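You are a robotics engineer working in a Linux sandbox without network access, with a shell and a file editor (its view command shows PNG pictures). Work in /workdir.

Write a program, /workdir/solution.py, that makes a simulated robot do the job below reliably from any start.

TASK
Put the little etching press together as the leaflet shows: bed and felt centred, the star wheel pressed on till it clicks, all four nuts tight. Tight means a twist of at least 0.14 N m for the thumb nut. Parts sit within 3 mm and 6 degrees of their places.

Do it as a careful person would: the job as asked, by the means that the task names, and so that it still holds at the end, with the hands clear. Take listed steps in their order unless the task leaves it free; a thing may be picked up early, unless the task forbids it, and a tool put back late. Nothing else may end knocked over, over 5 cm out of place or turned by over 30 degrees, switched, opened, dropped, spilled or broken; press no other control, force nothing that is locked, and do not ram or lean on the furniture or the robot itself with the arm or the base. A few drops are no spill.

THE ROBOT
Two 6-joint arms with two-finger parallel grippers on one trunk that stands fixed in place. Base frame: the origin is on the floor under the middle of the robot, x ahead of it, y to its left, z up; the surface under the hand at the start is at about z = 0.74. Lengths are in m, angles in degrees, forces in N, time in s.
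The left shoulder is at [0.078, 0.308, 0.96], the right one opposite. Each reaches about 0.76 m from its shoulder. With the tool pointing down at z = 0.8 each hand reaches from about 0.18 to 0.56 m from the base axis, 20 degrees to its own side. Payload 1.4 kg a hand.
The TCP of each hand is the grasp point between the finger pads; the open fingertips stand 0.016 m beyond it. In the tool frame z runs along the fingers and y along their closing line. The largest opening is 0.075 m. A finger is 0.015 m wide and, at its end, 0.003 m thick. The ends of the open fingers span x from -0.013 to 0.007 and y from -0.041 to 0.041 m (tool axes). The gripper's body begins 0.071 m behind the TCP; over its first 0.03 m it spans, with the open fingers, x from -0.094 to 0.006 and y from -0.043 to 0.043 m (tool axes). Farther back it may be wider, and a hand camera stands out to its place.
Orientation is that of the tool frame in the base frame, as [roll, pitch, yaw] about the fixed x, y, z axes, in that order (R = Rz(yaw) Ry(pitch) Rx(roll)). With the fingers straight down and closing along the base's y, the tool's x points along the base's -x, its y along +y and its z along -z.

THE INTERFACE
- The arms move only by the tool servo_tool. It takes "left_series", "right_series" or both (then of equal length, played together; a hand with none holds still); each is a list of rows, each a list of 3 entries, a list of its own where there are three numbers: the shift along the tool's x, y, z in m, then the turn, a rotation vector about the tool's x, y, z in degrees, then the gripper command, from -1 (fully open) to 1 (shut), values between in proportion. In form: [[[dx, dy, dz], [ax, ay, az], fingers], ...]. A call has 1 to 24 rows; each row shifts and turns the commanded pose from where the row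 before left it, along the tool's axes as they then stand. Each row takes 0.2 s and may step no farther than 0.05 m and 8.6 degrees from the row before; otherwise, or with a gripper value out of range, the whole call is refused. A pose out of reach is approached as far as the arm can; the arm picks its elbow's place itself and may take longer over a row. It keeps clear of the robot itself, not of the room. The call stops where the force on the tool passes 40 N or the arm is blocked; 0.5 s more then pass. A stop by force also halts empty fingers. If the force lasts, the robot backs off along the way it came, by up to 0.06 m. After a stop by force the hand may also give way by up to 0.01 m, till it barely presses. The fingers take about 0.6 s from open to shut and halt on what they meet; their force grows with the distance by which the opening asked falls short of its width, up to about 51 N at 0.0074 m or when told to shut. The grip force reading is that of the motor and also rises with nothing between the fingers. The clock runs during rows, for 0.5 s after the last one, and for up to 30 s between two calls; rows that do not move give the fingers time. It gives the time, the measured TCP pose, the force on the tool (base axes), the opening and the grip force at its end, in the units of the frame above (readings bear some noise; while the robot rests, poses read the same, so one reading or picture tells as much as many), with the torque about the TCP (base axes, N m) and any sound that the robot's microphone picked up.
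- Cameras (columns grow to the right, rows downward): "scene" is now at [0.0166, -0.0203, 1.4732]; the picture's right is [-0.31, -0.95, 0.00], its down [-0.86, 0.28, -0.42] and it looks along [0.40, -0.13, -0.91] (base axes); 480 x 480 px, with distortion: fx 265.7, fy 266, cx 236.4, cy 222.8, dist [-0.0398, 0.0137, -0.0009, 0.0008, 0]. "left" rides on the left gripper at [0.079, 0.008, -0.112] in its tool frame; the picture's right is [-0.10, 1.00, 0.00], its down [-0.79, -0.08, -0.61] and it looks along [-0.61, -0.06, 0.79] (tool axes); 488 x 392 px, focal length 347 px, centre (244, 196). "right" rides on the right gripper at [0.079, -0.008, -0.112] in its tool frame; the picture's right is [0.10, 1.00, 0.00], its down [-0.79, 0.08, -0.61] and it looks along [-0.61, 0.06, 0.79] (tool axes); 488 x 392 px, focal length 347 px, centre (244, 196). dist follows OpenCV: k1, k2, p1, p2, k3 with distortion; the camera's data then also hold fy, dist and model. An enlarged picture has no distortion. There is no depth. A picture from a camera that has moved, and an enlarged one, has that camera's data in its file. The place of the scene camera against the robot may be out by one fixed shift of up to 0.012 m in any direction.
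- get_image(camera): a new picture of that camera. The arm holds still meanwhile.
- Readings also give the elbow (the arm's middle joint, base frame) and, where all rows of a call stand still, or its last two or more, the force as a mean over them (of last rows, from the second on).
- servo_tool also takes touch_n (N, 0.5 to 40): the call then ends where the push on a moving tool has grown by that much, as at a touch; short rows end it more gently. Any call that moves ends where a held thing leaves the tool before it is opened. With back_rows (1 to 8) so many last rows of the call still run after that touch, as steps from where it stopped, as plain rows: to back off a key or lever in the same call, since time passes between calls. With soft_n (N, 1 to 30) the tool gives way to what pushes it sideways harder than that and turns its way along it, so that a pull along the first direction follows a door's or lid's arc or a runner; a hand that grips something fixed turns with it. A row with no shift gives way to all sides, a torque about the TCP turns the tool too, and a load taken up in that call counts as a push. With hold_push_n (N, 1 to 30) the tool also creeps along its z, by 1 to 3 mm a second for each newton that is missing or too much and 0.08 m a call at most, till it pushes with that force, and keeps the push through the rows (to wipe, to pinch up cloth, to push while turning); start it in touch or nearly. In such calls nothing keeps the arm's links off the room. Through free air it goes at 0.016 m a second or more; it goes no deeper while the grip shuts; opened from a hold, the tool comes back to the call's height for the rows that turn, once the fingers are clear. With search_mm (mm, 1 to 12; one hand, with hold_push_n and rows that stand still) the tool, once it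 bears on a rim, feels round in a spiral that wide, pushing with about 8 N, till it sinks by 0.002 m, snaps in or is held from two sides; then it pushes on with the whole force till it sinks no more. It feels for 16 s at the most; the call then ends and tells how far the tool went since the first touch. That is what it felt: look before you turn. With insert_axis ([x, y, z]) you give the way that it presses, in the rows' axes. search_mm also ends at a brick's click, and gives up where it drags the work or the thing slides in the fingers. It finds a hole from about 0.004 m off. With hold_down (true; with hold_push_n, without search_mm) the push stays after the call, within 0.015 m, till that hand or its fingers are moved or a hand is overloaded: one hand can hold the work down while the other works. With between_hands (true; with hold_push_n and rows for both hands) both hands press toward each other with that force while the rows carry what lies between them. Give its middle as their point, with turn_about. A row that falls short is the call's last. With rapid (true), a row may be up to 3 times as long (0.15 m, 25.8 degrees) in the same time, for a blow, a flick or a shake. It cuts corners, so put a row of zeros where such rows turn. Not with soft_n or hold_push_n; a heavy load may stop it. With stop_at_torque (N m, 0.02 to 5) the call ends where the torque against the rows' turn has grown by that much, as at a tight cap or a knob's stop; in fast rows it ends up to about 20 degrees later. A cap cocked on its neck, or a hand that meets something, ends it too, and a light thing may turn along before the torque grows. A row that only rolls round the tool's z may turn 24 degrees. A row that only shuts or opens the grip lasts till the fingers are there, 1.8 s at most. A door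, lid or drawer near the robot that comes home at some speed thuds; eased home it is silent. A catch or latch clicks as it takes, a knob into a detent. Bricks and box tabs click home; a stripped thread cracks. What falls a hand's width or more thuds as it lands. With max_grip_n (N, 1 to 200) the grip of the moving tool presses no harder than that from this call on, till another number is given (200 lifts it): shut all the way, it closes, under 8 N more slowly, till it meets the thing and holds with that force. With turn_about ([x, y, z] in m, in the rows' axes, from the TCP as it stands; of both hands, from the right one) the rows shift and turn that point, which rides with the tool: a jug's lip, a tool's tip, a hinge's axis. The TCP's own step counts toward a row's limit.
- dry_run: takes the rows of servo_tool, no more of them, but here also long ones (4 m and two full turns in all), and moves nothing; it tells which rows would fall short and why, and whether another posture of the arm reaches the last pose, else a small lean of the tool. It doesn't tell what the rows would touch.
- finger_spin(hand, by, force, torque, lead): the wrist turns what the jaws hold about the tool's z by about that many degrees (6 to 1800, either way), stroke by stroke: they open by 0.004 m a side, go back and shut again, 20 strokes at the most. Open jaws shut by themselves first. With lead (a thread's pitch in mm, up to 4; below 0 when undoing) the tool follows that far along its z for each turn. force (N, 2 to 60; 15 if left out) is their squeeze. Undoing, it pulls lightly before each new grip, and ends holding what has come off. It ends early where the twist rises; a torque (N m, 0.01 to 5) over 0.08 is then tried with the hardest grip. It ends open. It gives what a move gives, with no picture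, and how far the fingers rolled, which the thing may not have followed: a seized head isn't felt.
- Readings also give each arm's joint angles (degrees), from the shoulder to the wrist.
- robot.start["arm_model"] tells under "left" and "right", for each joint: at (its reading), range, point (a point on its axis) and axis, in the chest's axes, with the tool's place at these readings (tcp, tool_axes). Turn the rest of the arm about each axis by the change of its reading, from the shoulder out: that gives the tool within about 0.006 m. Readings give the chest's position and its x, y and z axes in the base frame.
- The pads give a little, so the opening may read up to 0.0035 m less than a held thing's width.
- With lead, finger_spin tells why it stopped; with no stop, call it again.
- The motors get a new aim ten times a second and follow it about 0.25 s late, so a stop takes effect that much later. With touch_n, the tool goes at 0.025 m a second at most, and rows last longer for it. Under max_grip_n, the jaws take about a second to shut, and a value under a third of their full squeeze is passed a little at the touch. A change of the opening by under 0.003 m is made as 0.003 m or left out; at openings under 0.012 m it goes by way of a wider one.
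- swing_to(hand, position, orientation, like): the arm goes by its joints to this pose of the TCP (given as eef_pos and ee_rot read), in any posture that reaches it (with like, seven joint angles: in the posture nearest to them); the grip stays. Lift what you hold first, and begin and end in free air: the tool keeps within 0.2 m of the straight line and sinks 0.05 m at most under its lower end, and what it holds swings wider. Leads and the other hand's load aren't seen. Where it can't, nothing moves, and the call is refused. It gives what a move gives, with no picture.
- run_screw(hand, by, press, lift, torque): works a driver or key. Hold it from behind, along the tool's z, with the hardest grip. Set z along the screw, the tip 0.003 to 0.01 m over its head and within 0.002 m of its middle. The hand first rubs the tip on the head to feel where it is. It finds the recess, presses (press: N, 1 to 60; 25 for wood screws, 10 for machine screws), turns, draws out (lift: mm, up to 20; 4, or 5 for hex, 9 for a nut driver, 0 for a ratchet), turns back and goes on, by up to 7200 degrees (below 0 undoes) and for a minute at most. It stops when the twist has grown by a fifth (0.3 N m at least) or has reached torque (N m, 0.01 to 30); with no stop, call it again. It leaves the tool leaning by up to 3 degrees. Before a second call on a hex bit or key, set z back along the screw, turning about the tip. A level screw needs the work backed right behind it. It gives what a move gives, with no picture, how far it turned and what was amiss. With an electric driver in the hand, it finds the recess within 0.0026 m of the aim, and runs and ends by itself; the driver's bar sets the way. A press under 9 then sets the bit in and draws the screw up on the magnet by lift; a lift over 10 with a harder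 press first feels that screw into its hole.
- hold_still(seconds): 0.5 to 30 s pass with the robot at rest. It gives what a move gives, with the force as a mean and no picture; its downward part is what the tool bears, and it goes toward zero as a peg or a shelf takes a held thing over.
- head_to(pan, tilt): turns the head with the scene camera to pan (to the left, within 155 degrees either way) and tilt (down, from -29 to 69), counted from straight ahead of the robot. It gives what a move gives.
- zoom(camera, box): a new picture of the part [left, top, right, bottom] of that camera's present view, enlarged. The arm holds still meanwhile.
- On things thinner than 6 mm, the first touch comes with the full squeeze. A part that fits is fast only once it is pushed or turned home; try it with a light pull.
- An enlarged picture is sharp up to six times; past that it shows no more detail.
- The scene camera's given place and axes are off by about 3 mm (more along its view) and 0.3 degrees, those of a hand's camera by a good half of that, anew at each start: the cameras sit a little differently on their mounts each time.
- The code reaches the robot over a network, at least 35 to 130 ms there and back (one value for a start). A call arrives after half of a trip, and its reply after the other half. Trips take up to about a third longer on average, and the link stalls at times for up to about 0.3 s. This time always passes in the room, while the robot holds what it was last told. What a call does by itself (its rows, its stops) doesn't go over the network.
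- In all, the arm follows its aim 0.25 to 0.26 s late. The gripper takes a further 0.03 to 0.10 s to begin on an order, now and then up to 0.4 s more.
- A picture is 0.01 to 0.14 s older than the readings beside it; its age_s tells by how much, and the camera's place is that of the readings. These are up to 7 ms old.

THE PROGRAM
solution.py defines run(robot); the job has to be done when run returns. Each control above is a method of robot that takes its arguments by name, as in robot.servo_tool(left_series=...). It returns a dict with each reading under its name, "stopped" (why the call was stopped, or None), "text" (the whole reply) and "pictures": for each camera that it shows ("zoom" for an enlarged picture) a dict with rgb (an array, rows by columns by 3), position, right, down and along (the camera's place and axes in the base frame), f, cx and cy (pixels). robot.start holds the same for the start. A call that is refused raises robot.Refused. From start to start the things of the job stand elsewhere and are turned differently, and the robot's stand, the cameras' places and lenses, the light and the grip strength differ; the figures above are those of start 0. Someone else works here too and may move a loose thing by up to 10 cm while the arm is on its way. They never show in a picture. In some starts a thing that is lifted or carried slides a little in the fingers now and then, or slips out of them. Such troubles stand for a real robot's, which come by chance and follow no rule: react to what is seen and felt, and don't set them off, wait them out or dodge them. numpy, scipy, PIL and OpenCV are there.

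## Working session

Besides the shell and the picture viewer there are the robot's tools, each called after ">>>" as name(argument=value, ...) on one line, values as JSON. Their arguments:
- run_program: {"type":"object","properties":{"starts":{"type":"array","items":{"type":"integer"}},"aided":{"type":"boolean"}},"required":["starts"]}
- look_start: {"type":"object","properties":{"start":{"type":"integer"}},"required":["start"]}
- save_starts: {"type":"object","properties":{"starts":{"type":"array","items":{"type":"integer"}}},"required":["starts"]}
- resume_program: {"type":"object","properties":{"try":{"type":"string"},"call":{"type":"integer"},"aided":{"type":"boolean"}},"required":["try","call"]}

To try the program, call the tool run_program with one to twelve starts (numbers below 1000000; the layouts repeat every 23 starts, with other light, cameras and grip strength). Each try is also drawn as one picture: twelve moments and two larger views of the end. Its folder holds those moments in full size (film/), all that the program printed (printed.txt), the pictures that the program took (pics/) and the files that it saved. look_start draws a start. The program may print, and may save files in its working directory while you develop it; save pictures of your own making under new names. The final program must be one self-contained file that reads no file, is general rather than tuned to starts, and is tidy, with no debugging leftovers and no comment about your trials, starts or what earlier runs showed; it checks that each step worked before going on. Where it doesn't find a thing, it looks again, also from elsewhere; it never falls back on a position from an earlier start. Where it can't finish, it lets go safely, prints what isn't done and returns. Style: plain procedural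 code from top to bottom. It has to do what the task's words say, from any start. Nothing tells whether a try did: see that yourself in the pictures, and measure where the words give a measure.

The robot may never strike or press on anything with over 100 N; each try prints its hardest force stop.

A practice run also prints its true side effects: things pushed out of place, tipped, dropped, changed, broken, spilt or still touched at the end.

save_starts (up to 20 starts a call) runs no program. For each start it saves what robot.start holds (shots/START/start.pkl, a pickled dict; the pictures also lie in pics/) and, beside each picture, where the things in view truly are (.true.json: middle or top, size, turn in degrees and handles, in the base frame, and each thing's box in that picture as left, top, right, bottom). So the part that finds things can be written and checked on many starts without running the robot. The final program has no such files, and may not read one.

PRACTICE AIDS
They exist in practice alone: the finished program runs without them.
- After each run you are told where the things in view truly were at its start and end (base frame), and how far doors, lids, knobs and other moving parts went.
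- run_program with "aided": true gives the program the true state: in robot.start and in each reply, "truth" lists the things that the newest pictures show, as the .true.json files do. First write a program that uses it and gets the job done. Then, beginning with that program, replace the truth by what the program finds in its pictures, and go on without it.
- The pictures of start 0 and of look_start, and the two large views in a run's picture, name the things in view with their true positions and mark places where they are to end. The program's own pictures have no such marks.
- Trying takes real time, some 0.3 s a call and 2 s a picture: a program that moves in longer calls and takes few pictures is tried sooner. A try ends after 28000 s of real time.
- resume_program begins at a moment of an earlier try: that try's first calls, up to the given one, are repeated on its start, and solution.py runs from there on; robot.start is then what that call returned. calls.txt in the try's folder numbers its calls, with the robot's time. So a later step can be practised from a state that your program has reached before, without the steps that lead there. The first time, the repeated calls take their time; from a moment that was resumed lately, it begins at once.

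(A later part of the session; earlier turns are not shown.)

```bash
cd /workdir; cat src/60* src/90*
```

```text
# ---------------------------------------------------------------- room to move

TRUNK = make_shape([box(-80, 110, -560, 560, 700, 900), box(0, 145, -170, 170, 700, 920), rod(900 * Z, 1500 * Z, 55)]
                   + [rod([60, 300 * s, low], [60, 300 * s, high], radius)
                      for s in SIGNS for low, high, radius in ((760, 880, 102), (880, 1010, 72))], 50)


def other(arm):
    return world.arms[arm is world.arms[0]]


def carried(arm):
    """The part in a hand, with all that is mounted on it."""
    return [part for part in world.parts if arm.load and arm.load in (part, part.on)]


def shapes_of(arm):
    return [(gripper_shape(round(arm.opening)), arm.tool)] + limbs(arm, true_joints(arm))


def obstacles(arm, without=()):
    """The shapes and poses of all that an arm has to plan around, but for the table; an empty hand can make way."""
    bodies = [part for part in world.parts if part.found and part not in carried(arm)] + world.boards + world.fixtures
    things = [(body.shape, where(body)) for body in bodies if body not in without] + [(TRUNK, np.eye(4))]
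    return things + (shapes_of(other(arm)) if other(arm).load else [])


def apart(shape, poses, second, T, most):
    """How far a shape at each of the poses is from a second shape at T, up to most."""
    result = np.full(len(poses), float(most))
    M = inverse(T) @ poses
    centres = spot(M, (shape.low + shape.high) / 2)
    outside = np.maximum(second.low - centres, centres - second.high).clip(0)
    near = np.flatnonzero(norm(outside) < norm(shape.high - shape.low) / 2 + most)
    for batch in np.array_split(near, len(near) // 200 + 1) if len(near) else ():
        result[batch] = np.minimum(gap(second, apply(M[batch], shape.corners), most).min(1),
                                   gap(shape, apply(inverse(M[batch]), second.probes), most).min(1))
    return result


def clearance(shape, poses, things, most=15):
    """How far a shape at each of the poses is from the table and from the things, up to most."""
    result = np.minimum(apply(poses, shape.corners)[..., 2].min(1) - TABLE, most)
    for second, T in things:
        alive = np.flatnonzero(result > -3)
        result[alive] = np.minimum(result[alive], apart(shape, poses[alive], second, T, most))
    return result


def trunk_room(arm, tools, u):
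    """How much nearer the robot lets the hand and the wrist come to its trunk, and to postures that it has refused."""
    pitch, heading = u[..., 1:4].sum(-1) * RAD, u[..., 0] * RAD
    wrist = np.stack([np.sin(pitch) * np.cos(heading), np.sin(pitch) * np.sin(heading), np.cos(pitch)], -1)
    points = apply(tools, np.array([[90, 0, -128], [-20, 0, -60], [-44, 0, -195], -HAND]))
    points[..., 3, :] -= WRIST * wrist
    rooms = [2 * np.abs(u - barred)[..., :5].max(-1) - 12 for barred in arm.barred]
    return np.min(rooms + [(gap(TRUNK, points, 112.0) - [33, 92, 33, 66]).min(-1)], axis=0)


def leeway(arm, tools):
    """How many degrees the joints keep from their ends, or how many mm the arm from the trunk, at these poses."""
    u = solve(arm, tools)
    low, high = np.minimum(u, u - arm.error[0]), np.maximum(u, u - arm.error[0])
    ends = np.minimum(np.minimum(low - LOWEST, HIGHEST - high).min(-1), (low[..., 2] - STRAIGHT - 10) / 2)
    return np.minimum(ends, trunk_room(arm, tools, u))


def room_along(arm, joints, most=25, with_load=True):
    """The clearance of the gripper, of what it holds and of the wrist at each of the joint angles."""
    tools, second = forward(arm, joints), shapes_of(other(arm))
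    things = obstacles(arm) + ([] if other(arm).load else second)
    room = clearance(gripper_shape(round(max(arm.opening, opening_of(arm.fingers)))), tools, things, most)
    if arm.load and with_load:
        room = np.minimum(room, clearance(arm.load.shape, tools @ arm.load.T, things, most))
    for shape, poses in limbs(arm, joints)[1:]:
        room = np.minimum(room, clearance(shape, poses, second, most))
    return room


def joint_line(arm, a, b):
    """Joint angles from a to b in steps that each fit a row."""
    travel = norm(np.diff(spot(forward(arm, np.linspace(a, b, 7))), axis=0)).max() * 6
    count = int(max(travel / 22, np.abs(b - a)[[0, 4, 5]].sum() / 7.5, np.abs(b - a).max() / 7.5)) + 1
    return np.linspace(a, b, count + 1)[1:]


def raised(arm, tool, height, inward=0.0):
    """Joint angles for about this pose but higher up and drawn in, leaning outward as far as that needs."""
    out = unit((spot(tool) - SHOULDER * [1, arm.side, 1]) * [1, 1, 0])
    options = np.array([nudge(tool, np.r_[height * Z - (inward + back) * out, np.cross(out, Z) * lean])
                        for back, lean in sorted(itertools.product((0, 15, 30, 60, 90), (0, 6, 12, 20, 30)), key=sum)])
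    good = np.flatnonzero(leeway(arm, options) > 3)
    return solve(arm, options[good[0]]) if len(good) else None


def route(arm, goal):
    """Joint angles along a free way from where the arm is to a pose of the tool."""
    def route_room(joints):
        return np.minimum(room_along(arm, joints), 14 + trunk_room(arm, forward(arm, joints), joints) / 2)

    start, end = true_joints(arm), solve(arm, goal)
    wanted = min(22.0, max(6.0, 0.4 * norm(spot(goal) - spot(arm.tool))))
    at_ends = route_room(np.array([start, end])) - 0.5

    def shortfall(vias):
        stops = [start] + [via for via in vias if via is not None] + [end]
        joints = np.concatenate([joint_line(arm, a, b) for a, b in zip(stops, stops[1:])])
        tips = spot(forward(arm, joints))
        needed = np.minimum(wanted, np.minimum(at_ends[0] + 0.3 * norm(tips - spot(arm.tool)),
                                               at_ends[1] + 0.3 * norm(tips - spot(goal))))
        room = route_room(joints)
        return (needed - room).max() + 100 * (room.min() < min(1, at_ends.min())), joints

    top = max(spot(arm.tool)[2], spot(goal)[2])
    plans = [[]] + [[raised(arm, T, up + level * (top - spot(T)[2])) for T in (arm.tool, goal)]
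                    for up, level in ((30, 0), (30, 1), (70, 1), (120, 1), (170, 1))]
    plans += [[raised(arm, arm.tool, up, inward), raised(arm, arm.tool, 120, inward), raised(arm, goal, 70)]
              for inward in (40, 90) for up in (15, 50)]
    for _ in range(30):
        ups = [raised(arm, T, world.dice.uniform(20, 170)) for T in (arm.tool, goal)]
        middle = (start + end) / 2 + world.dice.normal(size=6) * [12, 12, 12, 12, 12, 20] - [0, 20, 0, 0, 0, 0]
        plans.append([ups[0], middle.clip(LOWEST + 8, HIGHEST - 8), ups[1]])
    best = (np.inf, None)
    for vias in plans:
        best = min(best, shortfall(vias), key=lambda tried: tried[0])
        if best[0] <= 0:
            break
    if best[0] > 17:
        raise Trouble(f'no free way for the {arm.name} arm')
    return best[1]


# ---------------------------------------------------------------- moving

STICTION = np.array([0.17, 0.3, 0.25, 0.5, 0.5, 0.3])


def opening_of(fingers):
    return (1 - fingers) / 2 * WIDEST


def fingers_for(opening):
    return float(np.clip(1 - 2 * opening / WIDEST, -1, 1))


def note_reply(reply):
    for arm in world.arms:
        note_joints(arm, solve(arm, tool_reading(reply, arm)))
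        arm.opening = reply[arm.name + '_opening'] * 1000
        arm.force = np.array(reply.get(arm.name + '_mean force', reply[arm.name + '_force']))
        arm.torque = np.array(reply[arm.name + '_torque'])
    world.clicked |= any('heard' in line and ('snap' in line or 'click' in line) for line in reply['text'].splitlines())
    return reply


def row_between(A, B, fingers):
    step = between(np.eye(4), inverse(A) @ B)
    return [(step[:3] / 1000).tolist(), step[3:].tolist(), float(fingers)]


def nearest_on(path, T):
    """The pose along a path that is nearest to T."""
    shares = np.linspace(0, 1, 21)[:, None]
    poses = np.concatenate([nudge(A, between(A, B) * shares) for A, B in zip(path, path[1:])])
    return poses[norm(between(poses, T)).argmin()]


def servo(aims, **options):
    """Send arms (aims holds pairs of an arm and poses, as the robot reads them) on; say if they were stopped."""
    for first in range(0, len(aims[0][1]), 24):
        paths = [(arm, [arm.aim] + list(poses[first:first + 24])) for arm, poses in aims]
        series = {arm.name + '_series': [row_between(A, B, arm.fingers) for A, B in zip(path, path[1:])]
                  for arm, path in paths}
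        reply = world.robot.servo_tool(**series, **options)
        stopped = reply['stopped'] or ('fell short' if 'short' in reply['text'] else None)
        for arm, path in paths:
            if not stopped and len(path) > 5:
                for u in solve(arm, np.array(path[1:-3])) + arm.read - solve(arm, arm.aim):
                    note_joints(arm, u)
            if stopped and "row's line" in stopped:
                arm.aim = nearest_on(path, tool_reading(reply, arm))
            else:
                arm.aim = tool_reading(reply, arm) if stopped or 'hold_push_n' in options else path[-1]
        note_reply(reply)
        for arm, _ in paths:
            if any(line.startswith(arm.name) and "robot's body" in line for line in reply['text'].splitlines()):
                arm.barred.append(true_joints(arm))
            if arm.load and arm.load is not world.base and arm.opening < arm.gripped - 6:
                lose_load(arm)
        if stopped:
            return stopped
    return None


def lose_load(arm):
    """Note that the part has slipped out of the fingers."""
    part, arm.load = arm.load, None
    restart(part, where(part), six(30, 30))
    part.found = False
    raise Trouble(f'the {part.kind} slipped out of the {arm.name} hand')


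def aims_for(arm, joints):
    """The poses to send so that the joints truly come to these angles."""
    play = np.clip(arm.play + (joints[-1] - joints[max(0, len(joints) - 4)]) / PLAY, -1, 1) if len(joints) > 1 else \
        np.clip(arm.play + (joints[-1] - true_joints(arm)) / PLAY, -1, 1)
    return forward(arm, joints - joint_error(arm, joints, play))


def in_rows(arm, poses):
    """The poses with as many in between as the size of a row calls for."""
    result = [arm.aim]
    for T in poses:
        A, step = result[-1], between(result[-1], T)
        count = int(max(norm(step[:3]) / 45, norm(step[3:]) / 8.4)) + 1
        result += list(nudge(A, step * np.arange(1, count + 1)[:, None] / count))
    return result[1:]


def travel(arm, goal):
    """Bring the tool to a pose by a free way."""
    for _ in range(3):
        if norm(between(forward(arm, arm.read), arm.aim)[:3]) > 15:
            arm.aim = forward(arm, arm.read)
        poses = in_rows(arm, aims_for(arm, route(arm, goal)))
        stopped = servo([(arm, poses + poses[-1:])])
        if not stopped:
            arm.aim = nudge(arm.aim, 0.3 * between(arm.aim, forward(arm, arm.read)))
            return
    raise Trouble(f'the {arm.name} arm was held up: {stopped}')


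def line_of(arm, goal, step):
    """The poses to send for a straight move to goal; they keep the present lead of the aim over the arm."""
    way = between(arm.tool, goal)
    count = int(max(norm(way[:3]) / step, norm(way[3:]) / min(step, 6))) + 1
    joints = solve(arm, nudge(arm.tool, way * np.arange(1, count + 1)[:, None] / count))
    return in_rows(arm, nudge(aims_for(arm, joints), between(forward(arm, arm.read), arm.aim)))


def slide(arm, goal, step=10.0, **options):
    """Move the tool straight to a pose, by so many mm a row; say if it was stopped."""
    poses = line_of(arm, goal, step)
    return servo([(arm, poses + poses[-1:])], **options)


def feel_toward(arm, goal, step, push=11):
    """Move the tool straight toward a pose until it bears on something; say whether it does."""
    way = unit(spot(goal) - spot(arm.tool))
    stopped = slide(arm, goal, step, touch_n=push)
    lag = (spot(goal) - spot(arm.tool)) @ way
    if lag > 5 and not stopped:
        servo([(arm, in_rows(arm, [shift((2 - lag) * way) @ arm.aim]))])
    return lag > (3 if stopped else 5)


def follow(arm, tools, lead=None, **options):
    """Let the fingers obey, then take the tool through poses, with the present or a given lead of the aim."""
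    lead = between(forward(arm, arm.read), arm.aim) if lead is None else lead
    poses = in_rows(arm, nudge(aims_for(arm, solve(arm, tools)), lead))
    return servo([(arm, [arm.aim] + poses + poses[-1:])], **options)


def creep(arm, stops):
    """Take the tool slowly through nearby poses, with each joint's aim ahead of it by its friction."""
    tools = []
    for A, B in zip([arm.tool] + stops, stops):
        count = int(max(norm(between(A, B)[:3]) / 2, norm(between(A, B)[3:]) / 1.5)) + 1
        tools += [*nudge(A, between(A, B) * np.arange(1, count + 1)[:, None] / count), B]
    joints, aims = solve(arm, np.array([arm.tool] + tools)), []
    lead = np.clip(solve(arm, arm.aim) - arm.read, -STICTION, STICTION)
    for before, u in zip(joints, joints[1:]):
        lead = np.clip(lead + 4 * (u - before), -STICTION, STICTION)
        aims.append(u - joint_error(arm, u, lead / STICTION) + lead)
    return servo([(arm, in_rows(arm, forward(arm, np.array(aims))))])


def steer(arm, goal, within=0.8, tries=2):
    """Make small moves until the tool is at a pose, as far as the joint readings can tell."""
    for _ in range(tries):
        miss = between(arm.tool, goal)
        if norm(miss[:3]) < within and norm(miss[3:]) < 2 * within:
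            break
        slide(arm, goal)


def plan_run_up(arm, goal, out):
    """How to come to a pose from a direction so that each joint takes up its friction and play the same way each time."""
    back = solve(arm, shift(10 * out) @ goal) - solve(arm, goal)
    back *= min(1, 2.5 / np.abs(back).max())
    sides = np.where(back < 0, -1, 1)
    return Record(back=sides * np.maximum(np.abs(back), 3 * STICTION + 2 * PLAY), lead=-sides * STICTION, count=0)


def arrive(arm, goal, run_up):
    """Back off and come to a pose, learning how far the joints trail their aims; return by how many mm it is missed."""
    joints = solve(arm, goal) + run_up.back * np.array([1, 1, 0.7, 0.45, 0.25, 0.1, 0, 0])[:, None]
    readings = joints - joint_error(arm, joints, -np.sign(run_up.back))
    servo([(arm, in_rows(arm, forward(arm, readings + run_up.lead)))])
    run_up.count += 1
    aimed = solve(arm, arm.aim)
    arm.aim = forward(arm, aimed - (aimed - arm.read - run_up.lead) / min(run_up.count, 2))
    return norm(between(arm.tool, goal)[:2])


def relax(arm):
    """Take most of the strain out of an arm that bears on something."""
    strain = between(arm.aim, forward(arm, arm.read))
    if norm(strain[:3]) > 2.5 or norm(strain[3:]) > 1.5:
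        poses = in_rows(arm, nudge(arm.aim, strain * np.array([[0.35], [0.7]])))
        servo([(arm, poses)])


def set_fingers(arm, opening, **options):
    arm.fingers = fingers_for(opening)
    return servo([(arm, [arm.aim])], **options)


def pointing(heading, pitch=0.0):
    """The tool pointing down with its camera behind it, then leaning ahead by pitch and turned to a heading."""
    return turn(Z, heading) @ turn(Y, 180 - np.asarray(pitch))


def park(arm):
    """Take an arm out of the way, to its own side."""
    goal = shift([200, 500 * arm.side, 1010]) @ pointing(40 * arm.side, 10)
    if norm(spot(arm.tool) - spot(goal)) > 30:
        travel(arm, goal)


# ---------------------------------------------------------------- the job

def free_hands():
    """Put down what the hands hold, and take them out of the way."""
    for arm in world.arms:
        if room_along(arm, true_joints(arm)[None])[0] < 12:
            withdraw(arm)
        if arm.load:
            stow(arm)
        park(arm)


def attempt(step, *arguments, tries=6):
    """Run a step, and after each trouble free the hands and run it again; False if it never gets through."""
    for count in range(tries):
        try:
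            if count:
                free_hands()
            step(*arguments)
            return True
        except Exception as trouble:
            print('Trouble:', trouble)
    return False


def set_down(arm):
    """Lower a load that finds no better place until it bears on something, and leave it there."""
    feel_toward(arm, lifted(arm.tool, TABLE - apply(where(arm.load), arm.load.shape.corners)[:, 2].min()), 4)
    let_go(arm, None)
    withdraw(arm)


def undone():
    """What is not done, in words."""
    left = [f'a {kind} is not in its place' for kind in SEATS if open_seats(kind)]
    left += ['the wheel has not clicked'] * (not world.clicked)
    left += [f'the {kind} is not in the middle' for kind, off in zip(LAYERS, off_centre()) if norm(off) > 3]
    return left + ['a nut is not tight' for nut in parts_of('nut') if not nut.tight]


def fasten():
    """Bring the nuts down in stages, so that the bridges stay level, and tighten each of them twice over."""
    for level in (3.0, 1.7, 0.4, None, None):
        for number in range(len(RODS)):
            attempt(screw, number, level)
        if level == 3.0:
            attempt(centre_bed, 1.6, tries=3)
    attempt(centre_bed, 2.4, tries=2)


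def run(robot):
    wake(robot)
    list_parts()
    if attempt(get_ready, tries=3):
        attempt(place_base, tries=4)
        if all(attempt(mount, kind) for kind in SEATS):
            fasten()
    if not attempt(free_hands, tries=3):
        for arm in world.arms:
            if arm.load:
                attempt(set_down, arm, tries=1)
    print('Not done: ' + '; '.join(undone()) if undone() else 'The press is put together.')
```

```bash
cd /workdir; cat src/75*
```

```text
# ---------------------------------------------------------------- taking and letting go

SQUEEZE = dict(felt=6, nut=25)


def lifted(T, height):
    return shift(height * Z) @ T


def use(arm):
    """Get the other arm out of the way."""
    if not other(arm).load:
        park(other(arm))


def hover_above(arm, tool, opening, least=20):
    """The lowest pose so far over a pose of the tool that it, and what it holds, keeps well clear of everything."""
    heights = np.arange(0, 186, 5)
    poses, things = lifted(tool, heights[:, None]), obstacles(arm)
    room = clearance(gripper_shape(round(opening)), poses, things, 12)
    if arm.load:
        room = np.minimum(room, clearance(arm.load.shape, poses @ arm.load.T, things, 12))
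    margins = leeway(arm, poses)
    in_reach = np.minimum.accumulate(margins) > min(1, margins[0] - 1)
    return poses[np.where(in_reach, room + 10 * heights.clip(max=least), -np.inf).argmax()]


def opening_for(arm, tool, width):
    """How wide to open at a pose of the tool, so as to be about as far from the part as from what is next to it."""
    openings = np.minimum(width + np.array([6, 8, 11, 14, 18]), WIDEST).round().astype(int)
    things = obstacles(arm)
    rooms = [min(apart(gripper_shape(w), tool[None], shape, T, 9)[0] for shape, T in things) for w in openings]
    return openings[np.argmax(rooms)]


def note_bump(pick):
    """Remember where the fingertips were when a grasp failed."""
    world.bumps += list(fingertips(pick.arm.tool, pick.span).reshape(2, 2, 3).mean(0))


def reach_for(part, pick):
    """Bring the open fingers round a part; False if it is not where it was expected."""
    arm, planned = pick.arm, where(part)

    def target():
        return (where(part) if part is world.base else nearest_twin(part.kind, where(part), planned)) @ pick.hold

    use(arm)
    opening = opening_for(arm, target(), pick.span)
    set_fingers(arm, opening)
    travel(arm, hover_above(arm, target(), opening))
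    if part is not world.base:
        loosen(part, six((2, 1), (1, 2)))
    if not look(arm.camera, [part]):
        part.found = part.seated
        search(zoom(arm.camera, np.zeros(2), arm.camera.size), [part], 0.66)
        world.phantoms.append(spot(planned))
        return False
    if not alike(part.kind, where(part), planned, 14, 12) or leeway(arm, target()) < 0:
        return False
    poses = shift(np.arange(8, spot(arm.tool)[2] - spot(target())[2] + 9, 2.)[:, None] * Z) @ target()
    room = clearance(gripper_shape(round(pick.width - 4)), poses, [(part.shape, where(part))], 5)
    over = 8 + 2 * (np.flatnonzero(room < 4).max(initial=-1) + 1)
    run_up = plan_run_up(arm, target(), Z)
    slide(arm, lifted(target(), over + 14))
    arrive(arm, lifted(target(), over + 4), run_up)
    look(arm.camera, [part])
    for _ in range(3):
        if arrive(arm, lifted(target(), over - 2), run_up) < 1:
            break
    if feel_toward(arm, target(), 3):
        note_bump(pick)
        slide(arm, lifted(arm.tool, over))
        loosen(part, six((3, 1), (2, 5)))
        return False
    steer(arm, target(), 1.8, 1)
    pick.closing = (target() @ inverse(pick.hold) @ pick.square)[:3, 1]
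    pick.middle = spot(target() @ inverse(pick.hold) @ pick.square, PINCH)
    return True


def grip(part, pick):
    """Take hold of a part; False if that did not work."""
    arm = pick.arm
    if not reach_for(part, pick):
        return False
    opening = arm.opening
    set_fingers(arm, 0, max_grip_n=SQUEEZE.get(part.kind, 200))
    if not -7 < arm.opening - pick.width < 3:
        note_bump(pick)
        set_fingers(arm, opening)
        slide(arm, hover_above(arm, arm.tool, opening))
        loosen(part, six((5, 1), (3, 10)))
        return False
    attach(part, arm)
    arm.load, arm.width, arm.gripped = part, pick.width, arm.opening
    if part is not world.base:
        middle = spot(inverse(arm.tool), pick.middle)
        part.T = shift(middle * [1, 0, 1]) @ turn(swing(arm.tool[:3, :3].T @ pick.closing, Y)) @ shift(-middle) @ part.T
    loosen(part, np.array([0.8, 1.2, 0.8, 2, 2, 2]))
    return True


def let_go(arm, onto, spare=8):
    """Open the fingers a little; the part stays on the base or (None) in the room."""
    relax(arm)
    part, arm.load = arm.load, None
    attach(part, onto)
    loosen(part, six(1.5, 2))
    set_fingers(arm, min(arm.width + spare, WIDEST))


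def withdraw(arm):
    """Take a hand up until it is well clear; empty fingers first go back along themselves where that is freer."""
    steps = np.arange(3, 31, 3)[:, None]
    up, back = (room_along(arm, solve(arm, shift(steps * way) @ arm.tool), 3, False).min() for way in (Z, -arm.tool[:3, 2]))
    if back > up + 1 and not arm.load:
        slide(arm, arm.tool @ shift(-25 * Z), 8)
    slide(arm, hover_above(arm, arm.tool, arm.opening, 30), 6 if arm.load else 8)


def take(part, pick):
    """Grip a part, lift it and see how it sits in the fingers; False if that did not work."""
    if not grip(part, pick):
        return False
    part.source = where(part)
    withdraw(pick.arm)
    unsettle(pick.arm)
    look(pick.arm.camera, [part])
    return True


def put_down(arm, T):
    """Set the load down on the table or a board, at about the pose T."""
    part = arm.load
    travel(arm, lifted(T, 25) @ inverse(part.T))
    look(arm.camera, [part])
    T = nearest_twin(part.kind, T, where(part))
    slide(arm, lifted(T, 8) @ inverse(part.T))
    feel_toward(arm, lifted(T, -4) @ inverse(part.T), 2)
    let_go(arm, None)
    withdraw(arm)
    rest = lying(part.kind, fallen(part, where(part)))[0]
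    racked = part.kind in RACKED and spot(where(part))[2] > spot(rest)[2] + 5 and over_board(rest)
    restart(part, where(part) if racked else rest, six((4, 2 if racked else 0.5), (2, 6)))
    part.found = bool(look(arm.camera, [part]))


def shunned_by_base():
    """The room round the base, as shapes and poses, in which nothing is to be put down."""
    return [(make_shape([box(-135, 135, -125, 85, 0, 150)], 50), where(world.base))]


def set_aside(part, shunned, B, most=np.inf):
    """Try to move a loose part to a free place from which it can best be taken to the base at B.

    False if there is no way to do so that costs less than most.
    """
    places = free_places(part, shunned)
    if not len(places):
        return False
    part.dead_ends.append(where(part))
    onward = onward_costs(part, places, B)
    best = Record(cost=most, pick=None)
    for pick in detour_picks(part, places, onward)[:16]:
        plan = place_plan(pick.arm, part, pick.square, pick.width, places, onward) if pick.cost < best.cost - 3 else None
        if plan and max(pick.cost, pick.own + plan.cost) < best.cost:
            best = Record(cost=max(pick.cost, pick.own + plan.cost), pick=pick)
    if best.pick and take(part, best.pick):
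        put_away(best.pick.arm, places, onward)
    return bool(best.pick)


def put_away(arm, places, onward):
    """Put the load down at the best of the places, or else where it came from."""
    plan = place_plan(arm, arm.load, inverse(arm.load.T), arm.width, places, onward)
    put_down(arm, plan.T if plan else arm.load.source)


def stow(arm):
    """Put the load down where it can best be taken up again."""
    places = free_places(arm.load, shunned_by_base())
    if not len(places):
        return put_down(arm, arm.load.source)
    put_away(arm, places, onward_costs(arm.load, places, where(world.base)))


def loose_parts():
    return [part for part in world.parts[1:] if part.found and part.on is None]


def take_costs(part, places):
    """The cost of reaching a part at each of the places, whatever lies around it."""
    index = np.arange(len(grasps(part.kind).costs))
    return np.min([lying_costs(arm, part.kind, places, index).min(1) for arm in world.arms], axis=0)


def descent(opening, tools):
    """The gripper's shape, and its poses on the way down to these."""
    return gripper_shape(round(opening)), np.concatenate([lifted(tools, height) for height in (0, 15, 35)])


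def open_picks(part, B):
    """Ways to take a part, best straight to its seat, if no other loose ones lay around; each with the room that it needs."""
    T, found = where(part), []
    for arm in world.arms:
        for costs in (seat_costs(arm, part.kind, open_seats(part.kind)[0], B), NO_WAY + grasps(part.kind).costs):
            found += picks(arm, part, T, costs, 60, loose_parts())
    return [Record(cost=pick.cost, room=[descent(pick.span + 7, T @ pick.hold[None])]) for pick in found]


def hooks(part):
    """Ways to swing an end of a long, flat part nearer with the shut fingers behind it, each with the room that it needs."""
    T, found = where(part), []
    level = inverse(T) @ shift(spot(T)) @ turn(Z, yaw_of(T))
    corners = apply(inverse(level), part.shape.corners)
    half, floor = corners.max(0), ground(spot(T)[None])[0] - spot(T)[2]
    finger_room = make_shape([box(-22, 22, -half[1] - 14, half[1] + 14, -half[2], half[2])], 20)
    for end, side, angle in itertools.product(SIGNS, SIGNS, (27, 36, 45)):
        pivot = shift(-0.55 * end * half[0] * X)
        path = level @ pivot @ turn(Z, -end * side * np.linspace(0, angle, angle // 2)) @ inverse(pivot)
        swings = path @ inverse(level)
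        likely = T @ swings[-3:-2]
        nearer = spot(T)[0] - spot(likely[0])[0]
        if nearer <= 0:
            continue
        cost = min(onward_costs(part, likely, where(world.base))[0], 20 + take_costs(part, likely)[0]) + angle / 8 - nearer / 20
        room = [(part.shape, T @ swings[::-3]), (finger_room, T @ path[-1:] @ shift(end * (half[0] - 22) * X))]
        edge = corners[side * corners[:, 1] > half[1] - 1, 2].max()
        low = max(min(half[2] - 6.5, edge - 3), floor + 1.5)
        for arm, lean, roll in itertools.product(world.arms, range(10, 51, 10), (0, 90, -90)):
            tip = [end * (half[0] - 14), side * (half[1] + 2.5 + (edge - low) * np.tan(lean * RAD)), low]
            tools = path @ shift(tip) @ pointing(90 * side, lean) @ shift([-3 if roll else -7, 0, -16]) @ turn(Z, roll)
            reach = reach_cost(arm, T @ tools, [25 * Z]).max()
            if reach < np.inf and clearance(gripper_shape(0), T @ tools[::2], obstacles(arm, loose_parts())).min() > 0.3:
                found.append(Record(arm=arm, tools=tools, swing=swings[-1], room=room + [descent(0, T @ tools[::4])],
                                    cost=cost + reach + lean / 20 + 4 * bool(roll)))
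    return found


def draw_nearer(part, hook):
    """Swing a flat part that is out of reach toward the robot, unless it is not where it was expected."""
    arm, planned = hook.arm, where(part)
    use(arm)
    set_fingers(arm, 0, max_grip_n=15)
    travel(arm, lifted(planned @ hook.tools[0], 25))
    for height in (14, 8):
        loosen(part, six((2, 1), (1, 2)))
        part.found = bool(look(arm.camera, [part]))
        if not part.found or not alike(part.kind, where(part), planned, 14, 12):
            return
        T = nearest_twin(part.kind, where(part), planned)
        steer(arm, lifted(T @ hook.tools[0], height))
    feel_toward(arm, T @ hook.tools[0], 3)
    follow(arm, T @ hook.tools[1:], touch_n=14)
    withdraw(arm)
    restart(part, T @ hook.swing, six(10, 10))
    part.found = False


def lying_in(room):
    """The loose parts that lie in a room, which is given as shapes with their poses."""
    return [part for part in loose_parts() if any(apart(shape, poses, part.shape, where(part), 5).min() < 3 for shape, poses in room)]


def work_free(part, shunned, B, waiting):
    """Set a part aside, or draw it nearer, or do so to one that hinders this and is not waiting; False if nothing works."""
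    far = part.kind in RAISED and take_costs(part, where(part)[None])[0] > 4
    if set_aside(part, shunned, B, 55 if far else NO_WAY):
        return True
    plans, tried = hooks(part) if far else open_picks(part, B), list(waiting)
    for plan in plans:
        plan.hinderers = [neighbour for neighbour in lying_in(plan.room) if neighbour is not part]
        plan.cost += sum(30 if neighbour in waiting else 10 for neighbour in plan.hinderers)
    plans.sort(key=lambda plan: plan.cost)
    for plan in itertools.takewhile(lambda plan: plan.hinderers, plans):
        for neighbour in plan.hinderers:
            if neighbour not in tried and len(waiting) < 2:
                tried.append(neighbour)
                if work_free(neighbour, shunned + [(shape, T) for shape, poses in plan.room for T in poses], B, waiting + [part]):
                    return True
    free = [plan for plan in plans if far and not plan.hinderers]
    if not free and set_aside(part, shunned, B):
        return True
    if far and plans:
        draw_nearer(part, (free or plans)[0])
    return far and bool(plans)


def get_at(parts, shunned, B):
    """Do the next thing toward setting one of some parts aside; if there is none, have them looked for anew."""
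    if not any(work_free(part, shunned, B, []) for part in parts):
        world.phantoms += [spot(where(part)) for part in parts if part.doubtful]
        for part in parts:
            part.found = False
        raise Trouble(f'no way to take the {parts[0].kind}')
```

```bash
cd /workdir; cat src/85*
```

```text
# ---------------------------------------------------------------- bringing parts to their seats

def true_seat(kind, seat):
    """A seat, shifted sideways as far as the parts that form it are seen to be off their own places."""
    offsets = []
    for host in mounted():
        if (kind, host.kind) == ('felt', 'bed'):
            return shift((spot(host.T) - spot(host.T).clip(-1, 1)) * X) @ seat
        if (kind, host.kind) == ('wheel', 'drive'):
            offsets.append(spot(host.T, -70 * Y) - spot(SEATS['drive'][0], -70 * Y))
        elif kind in ('drive', 'top', 'block') and host.kind == 'cheek' and spot(host.T)[1] * spot(seat)[1] > -500:
            offsets.append(spot(host.T, 112 * Z) - spot(SEATS['cheek'][host.number], 112 * Z))
    return shift(np.mean(offsets or [0 * Z], axis=0).clip(-1.5, 1.5) * (way_out(kind) == 0)) @ seat


def seat_miss(part, seat):
    """The step from where a part is to its seat, in the base's axes."""
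    T, seat = inverse(where(world.base)) @ where(part), true_seat(part.kind, seat)
    miss = between(nearest_twin(part.kind, T, seat), seat)
    if part.kind in ROLLERS + ('nut', 'wheel'):
        miss[5 if part.kind == 'nut' else 4] = 0
    return miss


def height_over(part, seat):
    return -seat_miss(part, seat)[:3] @ way_out(part.kind)


def off_line(part, seat):
    """How far a part is to the side of the line along which it goes to its seat."""
    return norm(np.cross(seat_miss(part, seat)[:3], way_out(part.kind)))


def over_seat(arm, seat, height):
    """The pose of the tool that holds its load so far out from a seat."""
    kind = arm.load.kind
    return where(world.base) @ shift(height * way_out(kind)) @ true_seat(kind, seat) @ inverse(arm.load.T)


def measure(part, seat, cameras):
    """Look at a part, its seat and the press around that; say whether the part was seen."""
    points = np.concatenate([apply(T, part.shape.corners) for T in (where(part), where(world.base) @ seat)])
    kinds = ('cheek', 'drive', 'bridge') + LAYERS * (part.kind in LAYERS)
    near = [neighbour for neighbour in mounted() if neighbour is not part and neighbour.kind in kinds]
    seen = [body for camera in cameras for body in look(camera, [world.base] + near + [part], points, 25)]
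    if world.base not in seen and world.base.last.amount > 60 and follow_base(surroundings([where(world.base)])):
        raise Trouble('the base has been moved')
    return part in seen


def best_view(arm, part):
    """A free pose of the tool from which its camera sees most of a part."""
    points, views = apply(where(part), part.shape.probes), []
    for aside, pitch in itertools.product((0, -45, 45), (-20, 5, 30)):
        try:
            tool = vantage(arm, points.mean(0), 200 + part.shape.radius, aside, pitch)
        except Trouble:
            continue
        seen = in_sight(points, spot(tool @ arm.camera.T), [(shape, T, 0.5) for shape, T in obstacles(arm, [part])])
        views.append((seen.mean() - norm(spot(tool) - points.mean(0)) / 2000, tool))
    return max(views, key=lambda view: view[0])[1] if views else None


def second_look(arm, part, seat):
    """Have an empty hand look at a part and its seat from the side; say whether the part was seen."""
    tool = best_view(arm, part)
    if tool is None:
        return False
    travel(arm, tool)
    seen = measure(part, seat, [arm.camera])
    park(arm)
    return seen


def line_up(arm, seat, aside, height):
    """Bring the load, by sight, to so far out from a seat that is moved by aside."""
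    part = arm.load
    run_up = plan_run_up(arm, arm.tool, where(world.base)[:3, :3] @ way_out(part.kind))
    arrive(arm, over_seat(arm, aside @ seat, height + 6), run_up)
    measure(part, seat, [arm.camera, world.scene])
    for attempt in range(5):
        arrive(arm, over_seat(arm, aside @ seat, height), run_up)
        if not attempt:
            measure(part, seat, [arm.camera, world.scene])
        if off_line(part, aside @ seat) < 0.6 + 0.15 * attempt and abs(height_over(part, seat) - height) < 2.5:
            return


def push_in(arm, push, **options):
    """Push the load toward its seat with a force."""
    axis = arm.tool[:3, :3].T @ where(world.base)[:3, :3] @ -way_out(arm.load.kind)
    return servo([(arm, [arm.aim] * 10)], hold_push_n=push, insert_axis=axis.tolist(), **options)


def after_contact(arm, seat):
    """See how far out from its seat the load is, now that it may have been pushed about."""
    unsettle(arm)
    loosen(arm.load, six(0.3, 0.5))
    measure(arm.load, seat, [arm.camera, world.scene])
    return height_over(arm.load, seat)


def slanted(seat, side, over, share=1.0):
    """The move that lowers the end of a roller on one side (1, -1 or 0 for neither) and shifts it so far to that side."""
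    return shift(spot(seat) + over * side * Y) @ turn(X, -6 * share * side) @ shift(-spot(seat))


def tuck_poses(arm, plan, aside, side):
    """The way of a roller into its narrow gap: low end first, then against that side so that the high end clears."""
    stages = [(-1.3, -4.5, 1), (4, -4.5, 1), (3.5, -8, 0.85), (1.5, -12, 0.3), (0, -15, 0)]
    return [over_seat(arm, aside @ slanted(plan.seat, side, over, share) @ plan.seat, max(ENTRY[arm.load.kind] + height, plan.drop))
            for over, height, share in stages]


def low_sides(arm, plan):
    """The sides on which the end of a roller can go in first, the better one first."""
    def room(side):
        tools = np.array(tuck_poses(arm, plan, np.eye(4), side))
        return min(leeway(arm, tools).min(), leeway(arm, lifted(tools[0], 18)), room_along(arm, solve(arm, tools), 9, False).min())

    return sorted((side for side in SIGNS if room(side) > 1.5), key=room, reverse=True) or [0]


def enter(arm, plan, aside, side):
    """Line the load up and bring it a short way into the press; False if it is caught there."""
    part, entry = arm.load, ENTRY[arm.load.kind]
    if part.kind not in ROLLERS:
        line_up(arm, plan.seat, aside, entry + 3.5)
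        return not feel_toward(arm, over_seat(arm, aside @ plan.seat, max(entry - 13, plan.drop or -2.5)), 1.6)
    line_up(arm, plan.seat, aside @ slanted(plan.seat, side, -1.3), entry + 6)
    creep(arm, tuck_poses(arm, plan, aside, side))
    return after_contact(arm, plan.seat) < max(entry - 9, plan.drop + 1.5) and abs(seat_miss(part, plan.seat)[3]) < 4.5


def lower(arm, plan, aside, side, searching):
    """Move the load on until it is near enough to its seat to be let go; False if it gets stuck."""
    kind, end = arm.load.kind, plan.drop or -2.5
    stuck = not enter(arm, plan, aside, side)
    if stuck and kind in ROLLERS:
        return False
    if not stuck and ENTRY[kind] - 13 > end:
        stuck = feel_toward(arm, over_seat(arm, plan.seat, end), 5, 14)
    reached = np.inf
    while (height := after_contact(arm, plan.seat)) > plan.drop + (2 if stuck else 2.5 if kind == 'block' else 3.5):
        if height > reached - 2:
            return False
        reached = height
        if stuck and (height > ENTRY[kind] - 5 or kind == 'block'):
            if not searching or off_line(arm.load, plan.seat) > 4 or norm(seat_miss(arm.load, plan.seat)[3:]) > 8:
                return False
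            push_in(arm, 8, search_mm=7)
            if off_line(arm.load, plan.seat) > 7:
                return False
        stuck = feel_toward(arm, over_seat(arm, plan.seat, end), 3, 14)
    return True


def lay_true(arm, plan):
    """Lift the bed or the felt a little and lay it down anew, until it is in the middle."""
    aside = np.zeros(3)
    for count in range(5):
        if off_line(arm.load, plan.seat) < 0.8 + 0.1 * count:
            return
        seat = shift(aside) @ plan.seat
        creep(arm, [lifted(arm.tool, 7), over_seat(arm, seat, plan.drop + 9), over_seat(arm, seat, plan.drop or -0.5)])
        after_contact(arm, plan.seat)
        aside += seat_miss(arm.load, plan.seat)[:3] * [0.7, 0.5, 0]


def insert(arm, plan):
    """Bring the load into its seat, after each failure a little to another side; return the plan that worked."""
    part, entry, out = arm.load, ENTRY[arm.load.kind], way_out(arm.load.kind)
    near, far = circle(0 * Z, out, 1.3, 5)[0][[0, 2, 4, 1, 3]], circle(0 * Z, out, 2.2, 6)[0][[0, 3, 1, 4, 2, 5]]
    unseen = 0
    for attempt, aside in enumerate([0 * Z] * (1 + (part.kind in ROLLERS + ('wheel',))) + [*near, 0 * Z, *far]):
        travel(arm, over_seat(arm, plan.seat, entry + 18))
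        seen = measure(part, plan.seat, [arm.camera])
        if attempt in (1, 7) or not seen:
            seen |= second_look(other(arm), part, plan.seat)
        unseen = 0 if seen else unseen + 1
        if unseen > 1:
            raise Trouble(f'the {part.kind} is not seen in the fingers')
        sides = low_sides(arm, plan) if part.kind in ROLLERS else [0]
        searching = attempt >= dict(wheel=2, block=2).get(part.kind, 7)
        if lower(arm, plan, shift(aside), sides[attempt % len(sides)], searching):
            if part.kind != 'nut' or start_thread(arm, plan.number):
                return plan
        slide(arm, over_seat(arm, plan.seat, entry + 10), 5)
        unsettle(arm)
        plan = seat_plan(arm, part, plan.number, inverse(part.T), arm.width)
        if not plan:
            raise Trouble(f'the {part.kind} has turned too far in the fingers')
    raise Trouble(f'the {part.kind} does not go in')


def sits(part, number):
    """Whether a part is in a seat; a nut or the wheel may still have some way to go, and a roller has end play."""
    seat = SEATS[part.kind][number]
    miss, height = seat_miss(part, seat), height_over(part, seat)
    deep = abs(height) < 2.5 or 0 < height < dict(nut=12, wheel=7).get(part.kind, 0)
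    aside = norm(miss[:2] * [1, 0.6]) if part.kind in ROLLERS else off_line(part, seat)
    play = 5 if part.kind == 'nut' and height < 5 else 2.2
    return deep and aside < play and norm(miss[3:]) < dict(bridge=9, nut=9, wheel=6).get(part.kind, 4)


def note_seated(part, number):
    """Note that a part sits in a seat; a roller can then be off only along its shaft."""
    attach(part, world.base)
    part.seated, part.number = True, number
    if part.kind in ROLLERS:
        miss = seat_miss(part, SEATS[part.kind][number]) * [1, 0, 1, 1, 0, 1]
        restart(part, where(world.base) @ nudge(part.T, miss), ROLLER_PLAY, world.base)


def unseat(part):
    attach(part, None)
    part.seated, part.number, part.twists, part.tight = False, None, [], False


def release(arm, plan):
    """Let go of a part at its seat and check that it sits there."""
    part = arm.load
    let_go(arm, world.base)
    withdraw(arm)
    seat = lifted(plan.seat, ENTRY['nut'] - 0.5) if part.kind == 'nut' else plan.seat
    for again in (False, True):
        restart(part, where(world.base) @ seat, six(1.5, 2), world.base)
        part.found = second_look(arm, part, seat) if again else measure(part, seat, [arm.camera, world.scene])
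        if part.found and sits(part, plan.number):
            return note_seated(part, plan.number)
    unseat(part)
    raise Trouble(f'the {part.kind} does not sit right')


def fetch(loose, number):
    """Take one of some loose parts such that it can go to a seat; return the arm and the plan, or None for now."""
    options = [(pick, part) for part in loose for pick in direct_picks(part, number, where(part))[:6]]
    best = Record(cost=np.inf)
    for pick, part in sorted(options, key=lambda option: option[0].cost):
        plan = seat_plan(pick.arm, part, number, pick.square, pick.width) if pick.cost < best.cost - 2 else None
        if plan and max(pick.cost, pick.own + plan.cost) < best.cost:
            best = Record(cost=max(pick.cost, pick.own + plan.cost), pick=pick, part=part)
    if best.cost == np.inf:
        return get_at(loose, shunned_by_base(), where(world.base))
    if take(best.part, best.pick):
        plan = seat_plan(best.pick.arm, best.part, number, inverse(best.part.T), best.pick.width)
        return (best.pick.arm, plan) if plan else stow(best.pick.arm)


def advance(kind):
    """Do the next thing that brings a part of a kind nearer to its seat."""
    find_missing()
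    loose = [part for part in loose_parts() if part.kind == kind]
    if not loose:
        for part in parts_of(kind):
            part.sought = False
        world.phantoms = []
        raise Trouble(f'a {kind} is not to be found')
    for part, number in itertools.product(loose, open_seats(kind)):
        if sits(part, number):
            return note_seated(part, number)
    strays = blockers(where(world.base)[None], kind == 'wheel')
    if strays and strays[0].kind != kind:
        return get_at(strays[:1], shunned_by_base(), where(world.base))
    number = open_seats(kind)[0]
    fetched = fetch(strays[:1] or loose, number)
    if fetched:
        arm, plan = fetched
        world.clicked &= kind != 'wheel'
        plan = insert(arm, plan)
        if kind in LAYERS:
            lay_true(arm, plan)
        if kind == 'wheel':
            press_home(arm, plan.seat)
        release(arm, plan)


def mount(kind):
    """Bring all parts of a kind to their seats."""
    for _ in range(5 * len(SEATS[kind]) + 5):
        if open_seats(kind):
            advance(kind)
    if open_seats(kind):
        raise Trouble(f'no headway with the {kind}')
    if kind == 'wheel' and not world.clicked:
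        press_again(parts_of('wheel')[0])
        if not world.clicked:
            raise Trouble('the wheel does not click')
```

```bash
cd /workdir; cat dev/lay.py; python3 dev/lay.py 042; ls runs | tail -20; cat dev/x_go.py; cat dev/aid.py; cat dev/ck.py
```

```text
import sys,re,glob
for d in sorted(sum([glob.glob(f'/workdir/runs/{r}_start*') for r in sys.argv[1:]],[])):
    last={};out=[];drop='';lean=''
    for l in open(d+'/printed.txt'):
        m=re.search(r'measure True (bed|felt) miss \[([^]]*)\] in hand (\[?)',l)
        if m and m.group(3): last[m.group(1)]=' '.join(m.group(2).split()[:3])
        m=re.search(r'lower True drop (\S+)',l)
        if m: drop=m.group(1)
        m=re.search(r'grip (bed|felt).*hold \[\s*(\S+).*lean (\d+)',l)
        if m: lean=m.group(2)+'/'+m.group(3)
        m=re.search(r"release 0 \[\('(bed|felt)', array\(\[([^]]*)\]",l)
        if m: out.append(f"{m.group(1)} g{lean} d{drop} ({last.get(m.group(1))})->({' '.join(m.group(2).replace(',',' ').split()[:2])})")
        m=re.search(r'centre (\[.*)',l)
        if m: c=eval(m.group(1));out.append(f'C{c[0][:2]}{c[1][:2]}');break
    if out: print(d.split('/')[-1],' '.join(out))
042_start44 bed g93./20 d2.0 (0.7 -0.1 -2.1)->(-0.7 -1.1) felt g-59./39 d4.0 (-1.3 2.8 -4.6)->(-0.5 -0.4) C[-4.8, 0.8][-3.4, -0.3]
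042_start60 bed g64./40 d0.0 (0.2 0.9 0.1)->(-0.6 1.7) felt g-59./40 d4.0 (0.7 0.3 -3.8)->(0.8 0.3) C[-5.5, -2.0][-6.4, -0.5]
042_start66 bed g93./18 d2.0 (-0.5 0.6 -1.6)->(-1.3 -0.2) felt g-59./40 d4.0 (-1.5 -0.5 -2.8)->(-1.8 -0.4) C[0.4, 0.7][3.0, 1.4]
042_start72 bed g-65./40 d0.0 (0.6 -0.2 -0.)->(0.7 -0.3) felt g59./40 d4.0 (-0.2 0.4 -2.7)->(-2. 0.8) C[2.4, 0.4][4.6, -0.9]
042_start85 bed g95./24 d2.0 (0.4 0.1 -0.5)->(0.4 1.3) felt g-59./36 d4.0 (0.6 -0.2 -3.8)->(1. 1.1) C[-4.2, -0.9][-5.5, -0.2]
042_start88 bed g-65./39 d0.0 (-0.2 0.4 0.2)->(-0.7 1.) felt g59./40 d4.0 (-0.5 0.1 -2.8)->(-0.5 0.1) C[2.2, -0.5][4.8, -0.2]
039_start23
039_start34
040_start36
040_start37
040_start43
040_start49
040_start62
040_start65
042_start44
042_start60
042_start66
042_start72
042_start85
042_start88
900_start10
900_start103
900_start116
900_start14
900_start16
900_start4
import traceback,resource
_adv=advance
def advance(kind):
    if os.path.exists('/workdir/dev/until.txt') and kind in open('/workdir/dev/until.txt').read().split():
        log('UNTIL');sys.stdout.flush();raise SystemExit
    _adv(kind);save(kind)
_screw=screw
def screw(n,d):
    log('screw',n,d);_screw(n,d);save('screw')
_fh=free_hands
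def free_hands():
    save('trouble?');_fh()
_T=Trouble.__init__
def _init(s,*a):
    _T(s,*a)
    if 'look from' not in a[0]: log('TROUBLE',*a,[f.name for f in traceback.extract_stack()[-5:-1]])
Trouble.__init__=_init
_attempt=attempt
def attempt(step,*a,**k):
    def f(*a):
        try: step(*a)
        except Trouble: raise
        except Exception: log('EXCEPTION');traceback.print_exc(limit=-4,file=sys.stdout);raise
    return _attempt(f,*a,**k)
_gr=get_ready
def get_ready():
    if getattr(world,'calls0',0): return
    _gr();log(world.red,[spot(b.T) for b in world.boards],[p.kind for p in missing()]);save()
_wake,_lp,_pb=wake,list_parts,place_base
def wake(robot):
    if not restore(robot): _wake(Spy(robot));_lp()
def list_parts(): pass
def place_base():
    if not mounted(): _pb()
_run=run
def run(robot):
    _run(robot);save('end')
    log('END',[(q.kind,seat_miss(q,SEATS[q.kind][q.number]).round(1)[:3].tolist()) for q in mounted()])
    log(f'cpu {time.process_time():.0f} rss {resource.getrusage(0).ru_maxrss/1e3:.0f}')
import pickle,time,os,sys
np.set_printoptions(precision=2,suppress=True,linewidth=200)
NAMES={'press base':'base','side cheek':'cheek','guide roller':'guide','long drive roller':'drive','star wheel':'wheel','press bed':'bed','press felt':'felt','black top roller':'top','pressure block':'block','bridge bar':'bridge','thumb nut':'nut'}
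def draw(view,shape,T,things=(),k=1.0,img=None,col=(255,0,255)):
    if img is None: img=cv2.resize(view.rgb,None,fx=k,fy=k,interpolation=cv2.INTER_CUBIC)
    for u,v in edge_samples(shape,T,view,where(view.camera),things).uv*k-0.5: cv2.circle(img,(int(u*16),int(v*16)),8,col,-1,cv2.LINE_AA,4)
    return img
def sheet(ims,f,cols=2):
    h=max(i.shape[0] for i in ims);w=max(i.shape[1] for i in ims);M=np.zeros((h*((len(ims)+cols-1)//cols),w*cols,3),np.uint8)
    for k,i in enumerate(ims): M[k//cols*h:k//cols*h+i.shape[0],k%cols*w:k%cols*w+i.shape[1]]=i
    cv2.imwrite(f,M[...,::-1])

# ---- development logging
world.shots=[];world.calls=0
def log(*a):
    print(f"[{world.calls} t{world.now:.0f}]",*a,flush=True)
world.now=0;world.truth={}
class Spy:
    def __init__(s,r): s.r=r;s.start=r.start;s.Refused=r.Refused
    def __getattr__(s,n):
        def f(**k):
            if world.calls>3300: print('CAP');sys.stdout.flush();raise SystemExit
            r=getattr(s.r,n)(**k);world.calls+=1;world.now=r.get('time',world.now)
            for t in r.get('truth') or []: world.truth[t['name'],t.get('id',tuple(np.round(t['centre'],2)))]=t
            if r.get('truth'): world.newest=r['truth']
            if r.get('stopped'): log('  STOP',n,r['stopped'].split('; the commanded')[0].replace('the force on the tool changed by as much as was asked','touch'))
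            keys=('right joints allow','left joints allow','time:','left_','right_','chest','head pan','stopped')
            extra=[l for l in r['text'].split('\n') if l.strip() and not l.startswith(keys)]
            if n!='zoom' and extra: log('  TEXT',n,' | '.join(extra)[:400])
            return r
        return f
def snap(view,name,parts=None,k=None):
    img=None;k=k or 1.0
    img=cv2.resize(view.rgb,None,fx=k,fy=k,interpolation=cv2.INTER_CUBIC)
    for p in parts or [p for p in world.parts if p.found]:
        if (apply(inverse(where(view.camera))@where(p),p.shape.corners)[:,2]>20).all(): draw(view,p.shape,where(p),screens(p,view),k,img)
    cv2.putText(img,name,(4,16),0,.55,(255,255,0),2)
    cv2.imwrite(f'v_{world.calls:04d}_{name.replace(" ","_")}.jpg',img[...,::-1],[1,88])
def off_truth(p):
    c=spot(where(p),(p.shape.low+p.shape.high)/2);ts=[t for t in getattr(world,'newest',[]) if NAMES.get(t['name'])==p.kind]
    if not ts: return ''
    return min((c-np.array(t['centre'])*1000 for t in ts),key=norm).round(1)
if 'sight' in globals() and __name__!='off' and 'lib' not in sys.modules:
    _sight=sight
    def sight(part,view,*a,**k):
        before=where(part);ok=_sight(part,view,*a,**k);f=part.last
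        log('   see',view.camera.name,part.kind,ok,f'{f.score:.2f} n{f.amount:.0f}',f's{f.surprise:.1f} {f.step.round(1)}' if f.score else '',off_truth(part))
        return ok
    _look=look
    def look(camera,parts,*a,**k):
        r=_look(camera,parts,*a,**k);snap(world.view,camera.name+' '+parts[-1].kind,parts);return r
    _slide=slide
    def slide(arm,goal,*a,**k):
        r=_slide(arm,goal,*a,**k);log('   slide',arm.name,'miss',between(arm.tool,goal).round(1),'F',arm.force);return r

class Pk(pickle.Pickler):
    def persistent_id(s,o):
        if o is Record: return 'R'
        if isinstance(o,Spy): return 'robot'
        if o is getattr(world,'view',0) or o is getattr(world,'overview',0): return 'none'
        for k,v in SHAPES.items():
            if o is v: return k
    def reducer_override(s,o):
        if isinstance(o,Record): return (Record,(),o.__dict__)
        return NotImplemented
class Up(pickle.Unpickler):
    def persistent_load(s,k): return Record if k=='R' else None if k in('robot','none') else SHAPES[k]
def save(name=''):
    with open(f'ck_{world.calls:04d}.pkl','wb') as f: Pk(f).dump(world.__dict__)
    log('checkpoint',name)
def restore(robot):
    if not os.path.exists('/workdir/dev/resume.txt') or robot.start['time']==0: return False
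    t,n=open('/workdir/dev/resume.txt').read().split()
    world.__dict__.update(Up(open(f'/workdir/runs/{t}/ck_{int(n):04d}.pkl','rb')).load());world.robot=Spy(robot);world.calls0=world.calls
    for p in world.parts: p.dead_ends=[]
    log('restored',robot.start['time']);return True
def traced(name,show=None):
    f=globals()[name]
    def g(*a,**k):
        t0=time.process_time();r=f(*a,**k)
        log(name,show(r,*a,**k) if show else r,f'cpu{time.process_time()-t0:.0f}' if time.process_time()-t0>3 else '');return r
    globals()[name]=g
def P6(T): return between(np.eye(4),T).round(0)
if 'sight' in globals() and __name__!='off' and 'lib' not in sys.modules:
    traced('better_stances',lambda r,*k:f'{[P6(T)[[0,1,5]] for T in r[:2]]}')
    traced('grip',lambda r,p,c:f'{p.kind} {c.arm.name} {r} cost {c.cost:.1f} open {c.arm.opening:.1f} hold {P6(c.hold)} lean {angle_between(c.arm.tool[:3,2],-Z):.0f}')
    traced('lower',lambda r,a,p,*k:f'{r} drop {p.drop} miss {seat_miss(a.load,p.seat).round(1)}')
    traced('enter',lambda r,a,p,s,side:f'{r} side {side} miss {seat_miss(a.load,p.seat).round(1)}');traced('creep',lambda r,a,s:f'{r} {between(a.tool,s[-1]).round(1)} F {a.force}');traced('follow_load',lambda r,p,v,l:f'{p.kind} {P6(p.T)}')
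    traced('line_up',lambda r,a,s,*h:f'miss {seat_miss(a.load,s).round(1)}')
    traced('together',lambda r,A,H,p,*k:f'n {len(p)} {r} '+str([(between(a.tool,p[-1]@h).round(1),a.force) for a,h in zip(A,H)]))
    traced('haul',lambda r,c,p:f'miss {between(where(world.base),p[-1]).round(1)}')
    traced('put_down',lambda r,a,T:f'{P6(T)}')
    traced('release',lambda r,a,p:f'{p.number} '+str([(q.kind,seat_miss(q,SEATS[q.kind][q.number]).round(1)) for q in mounted() if q is world.latest]));traced('follow_base',lambda r,v:f'{r} {P6(world.base.T)}')
    _lg=let_go
    def let_go(a,*k): world.latest=a.load;_lg(a,*k)
    traced('draw_nearer',lambda r,p,*k:f'{r} {p.kind} {P6(where(p))}');traced('set_aside',lambda r,p,*k:f'{r} {p.kind} {P6(where(p))}');traced('register',lambda r,p,v,f:f'{p.kind} q{f.quality:.2f} {P6(where(p))}');traced('push_in',lambda r,a,*k,**kk:f'{r and r[:60]} {k} F {a.force} T {a.torque} miss {seat_miss(a.load,world.seat_now).round(1)}')
    traced('measure',lambda r,p,s,c:(setattr(world,'seat_now',s),f'{r} {p.kind} miss {seat_miss(p,s).round(1)} in hand {P6(p.T) if is_arm(p.on) else ""}')[1])
    traced('arrive',lambda r,a,g,u:f'{between(a.tool,g).round(1)}');traced('hold_down',lambda r,a,s:f'{r} F {a.force}')
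    _nr=note_reply;world.wrench=[]
    def note_reply(reply):
        r=_nr(reply)
        world.wrench.append((world.calls,bool(reply['stopped']),[(solve(a,a.aim),a.read.copy(),a.force,a.torque) for a in world.arms]))
        return r
from off import *
def ck(run,n):
    import glob
    d=glob.glob(f'/workdir/runs/{run}*')[0]
    world.__dict__.update(Up(open(f'{d}/ck_{int(n):04d}.pkl','rb')).load())
    world.phantoms=[];world.hauls=0
    for a in world.arms: a.barred=getattr(a,'barred',[])
    for p in world.parts: p.doubtful=False;p.dead_ends=[]
```

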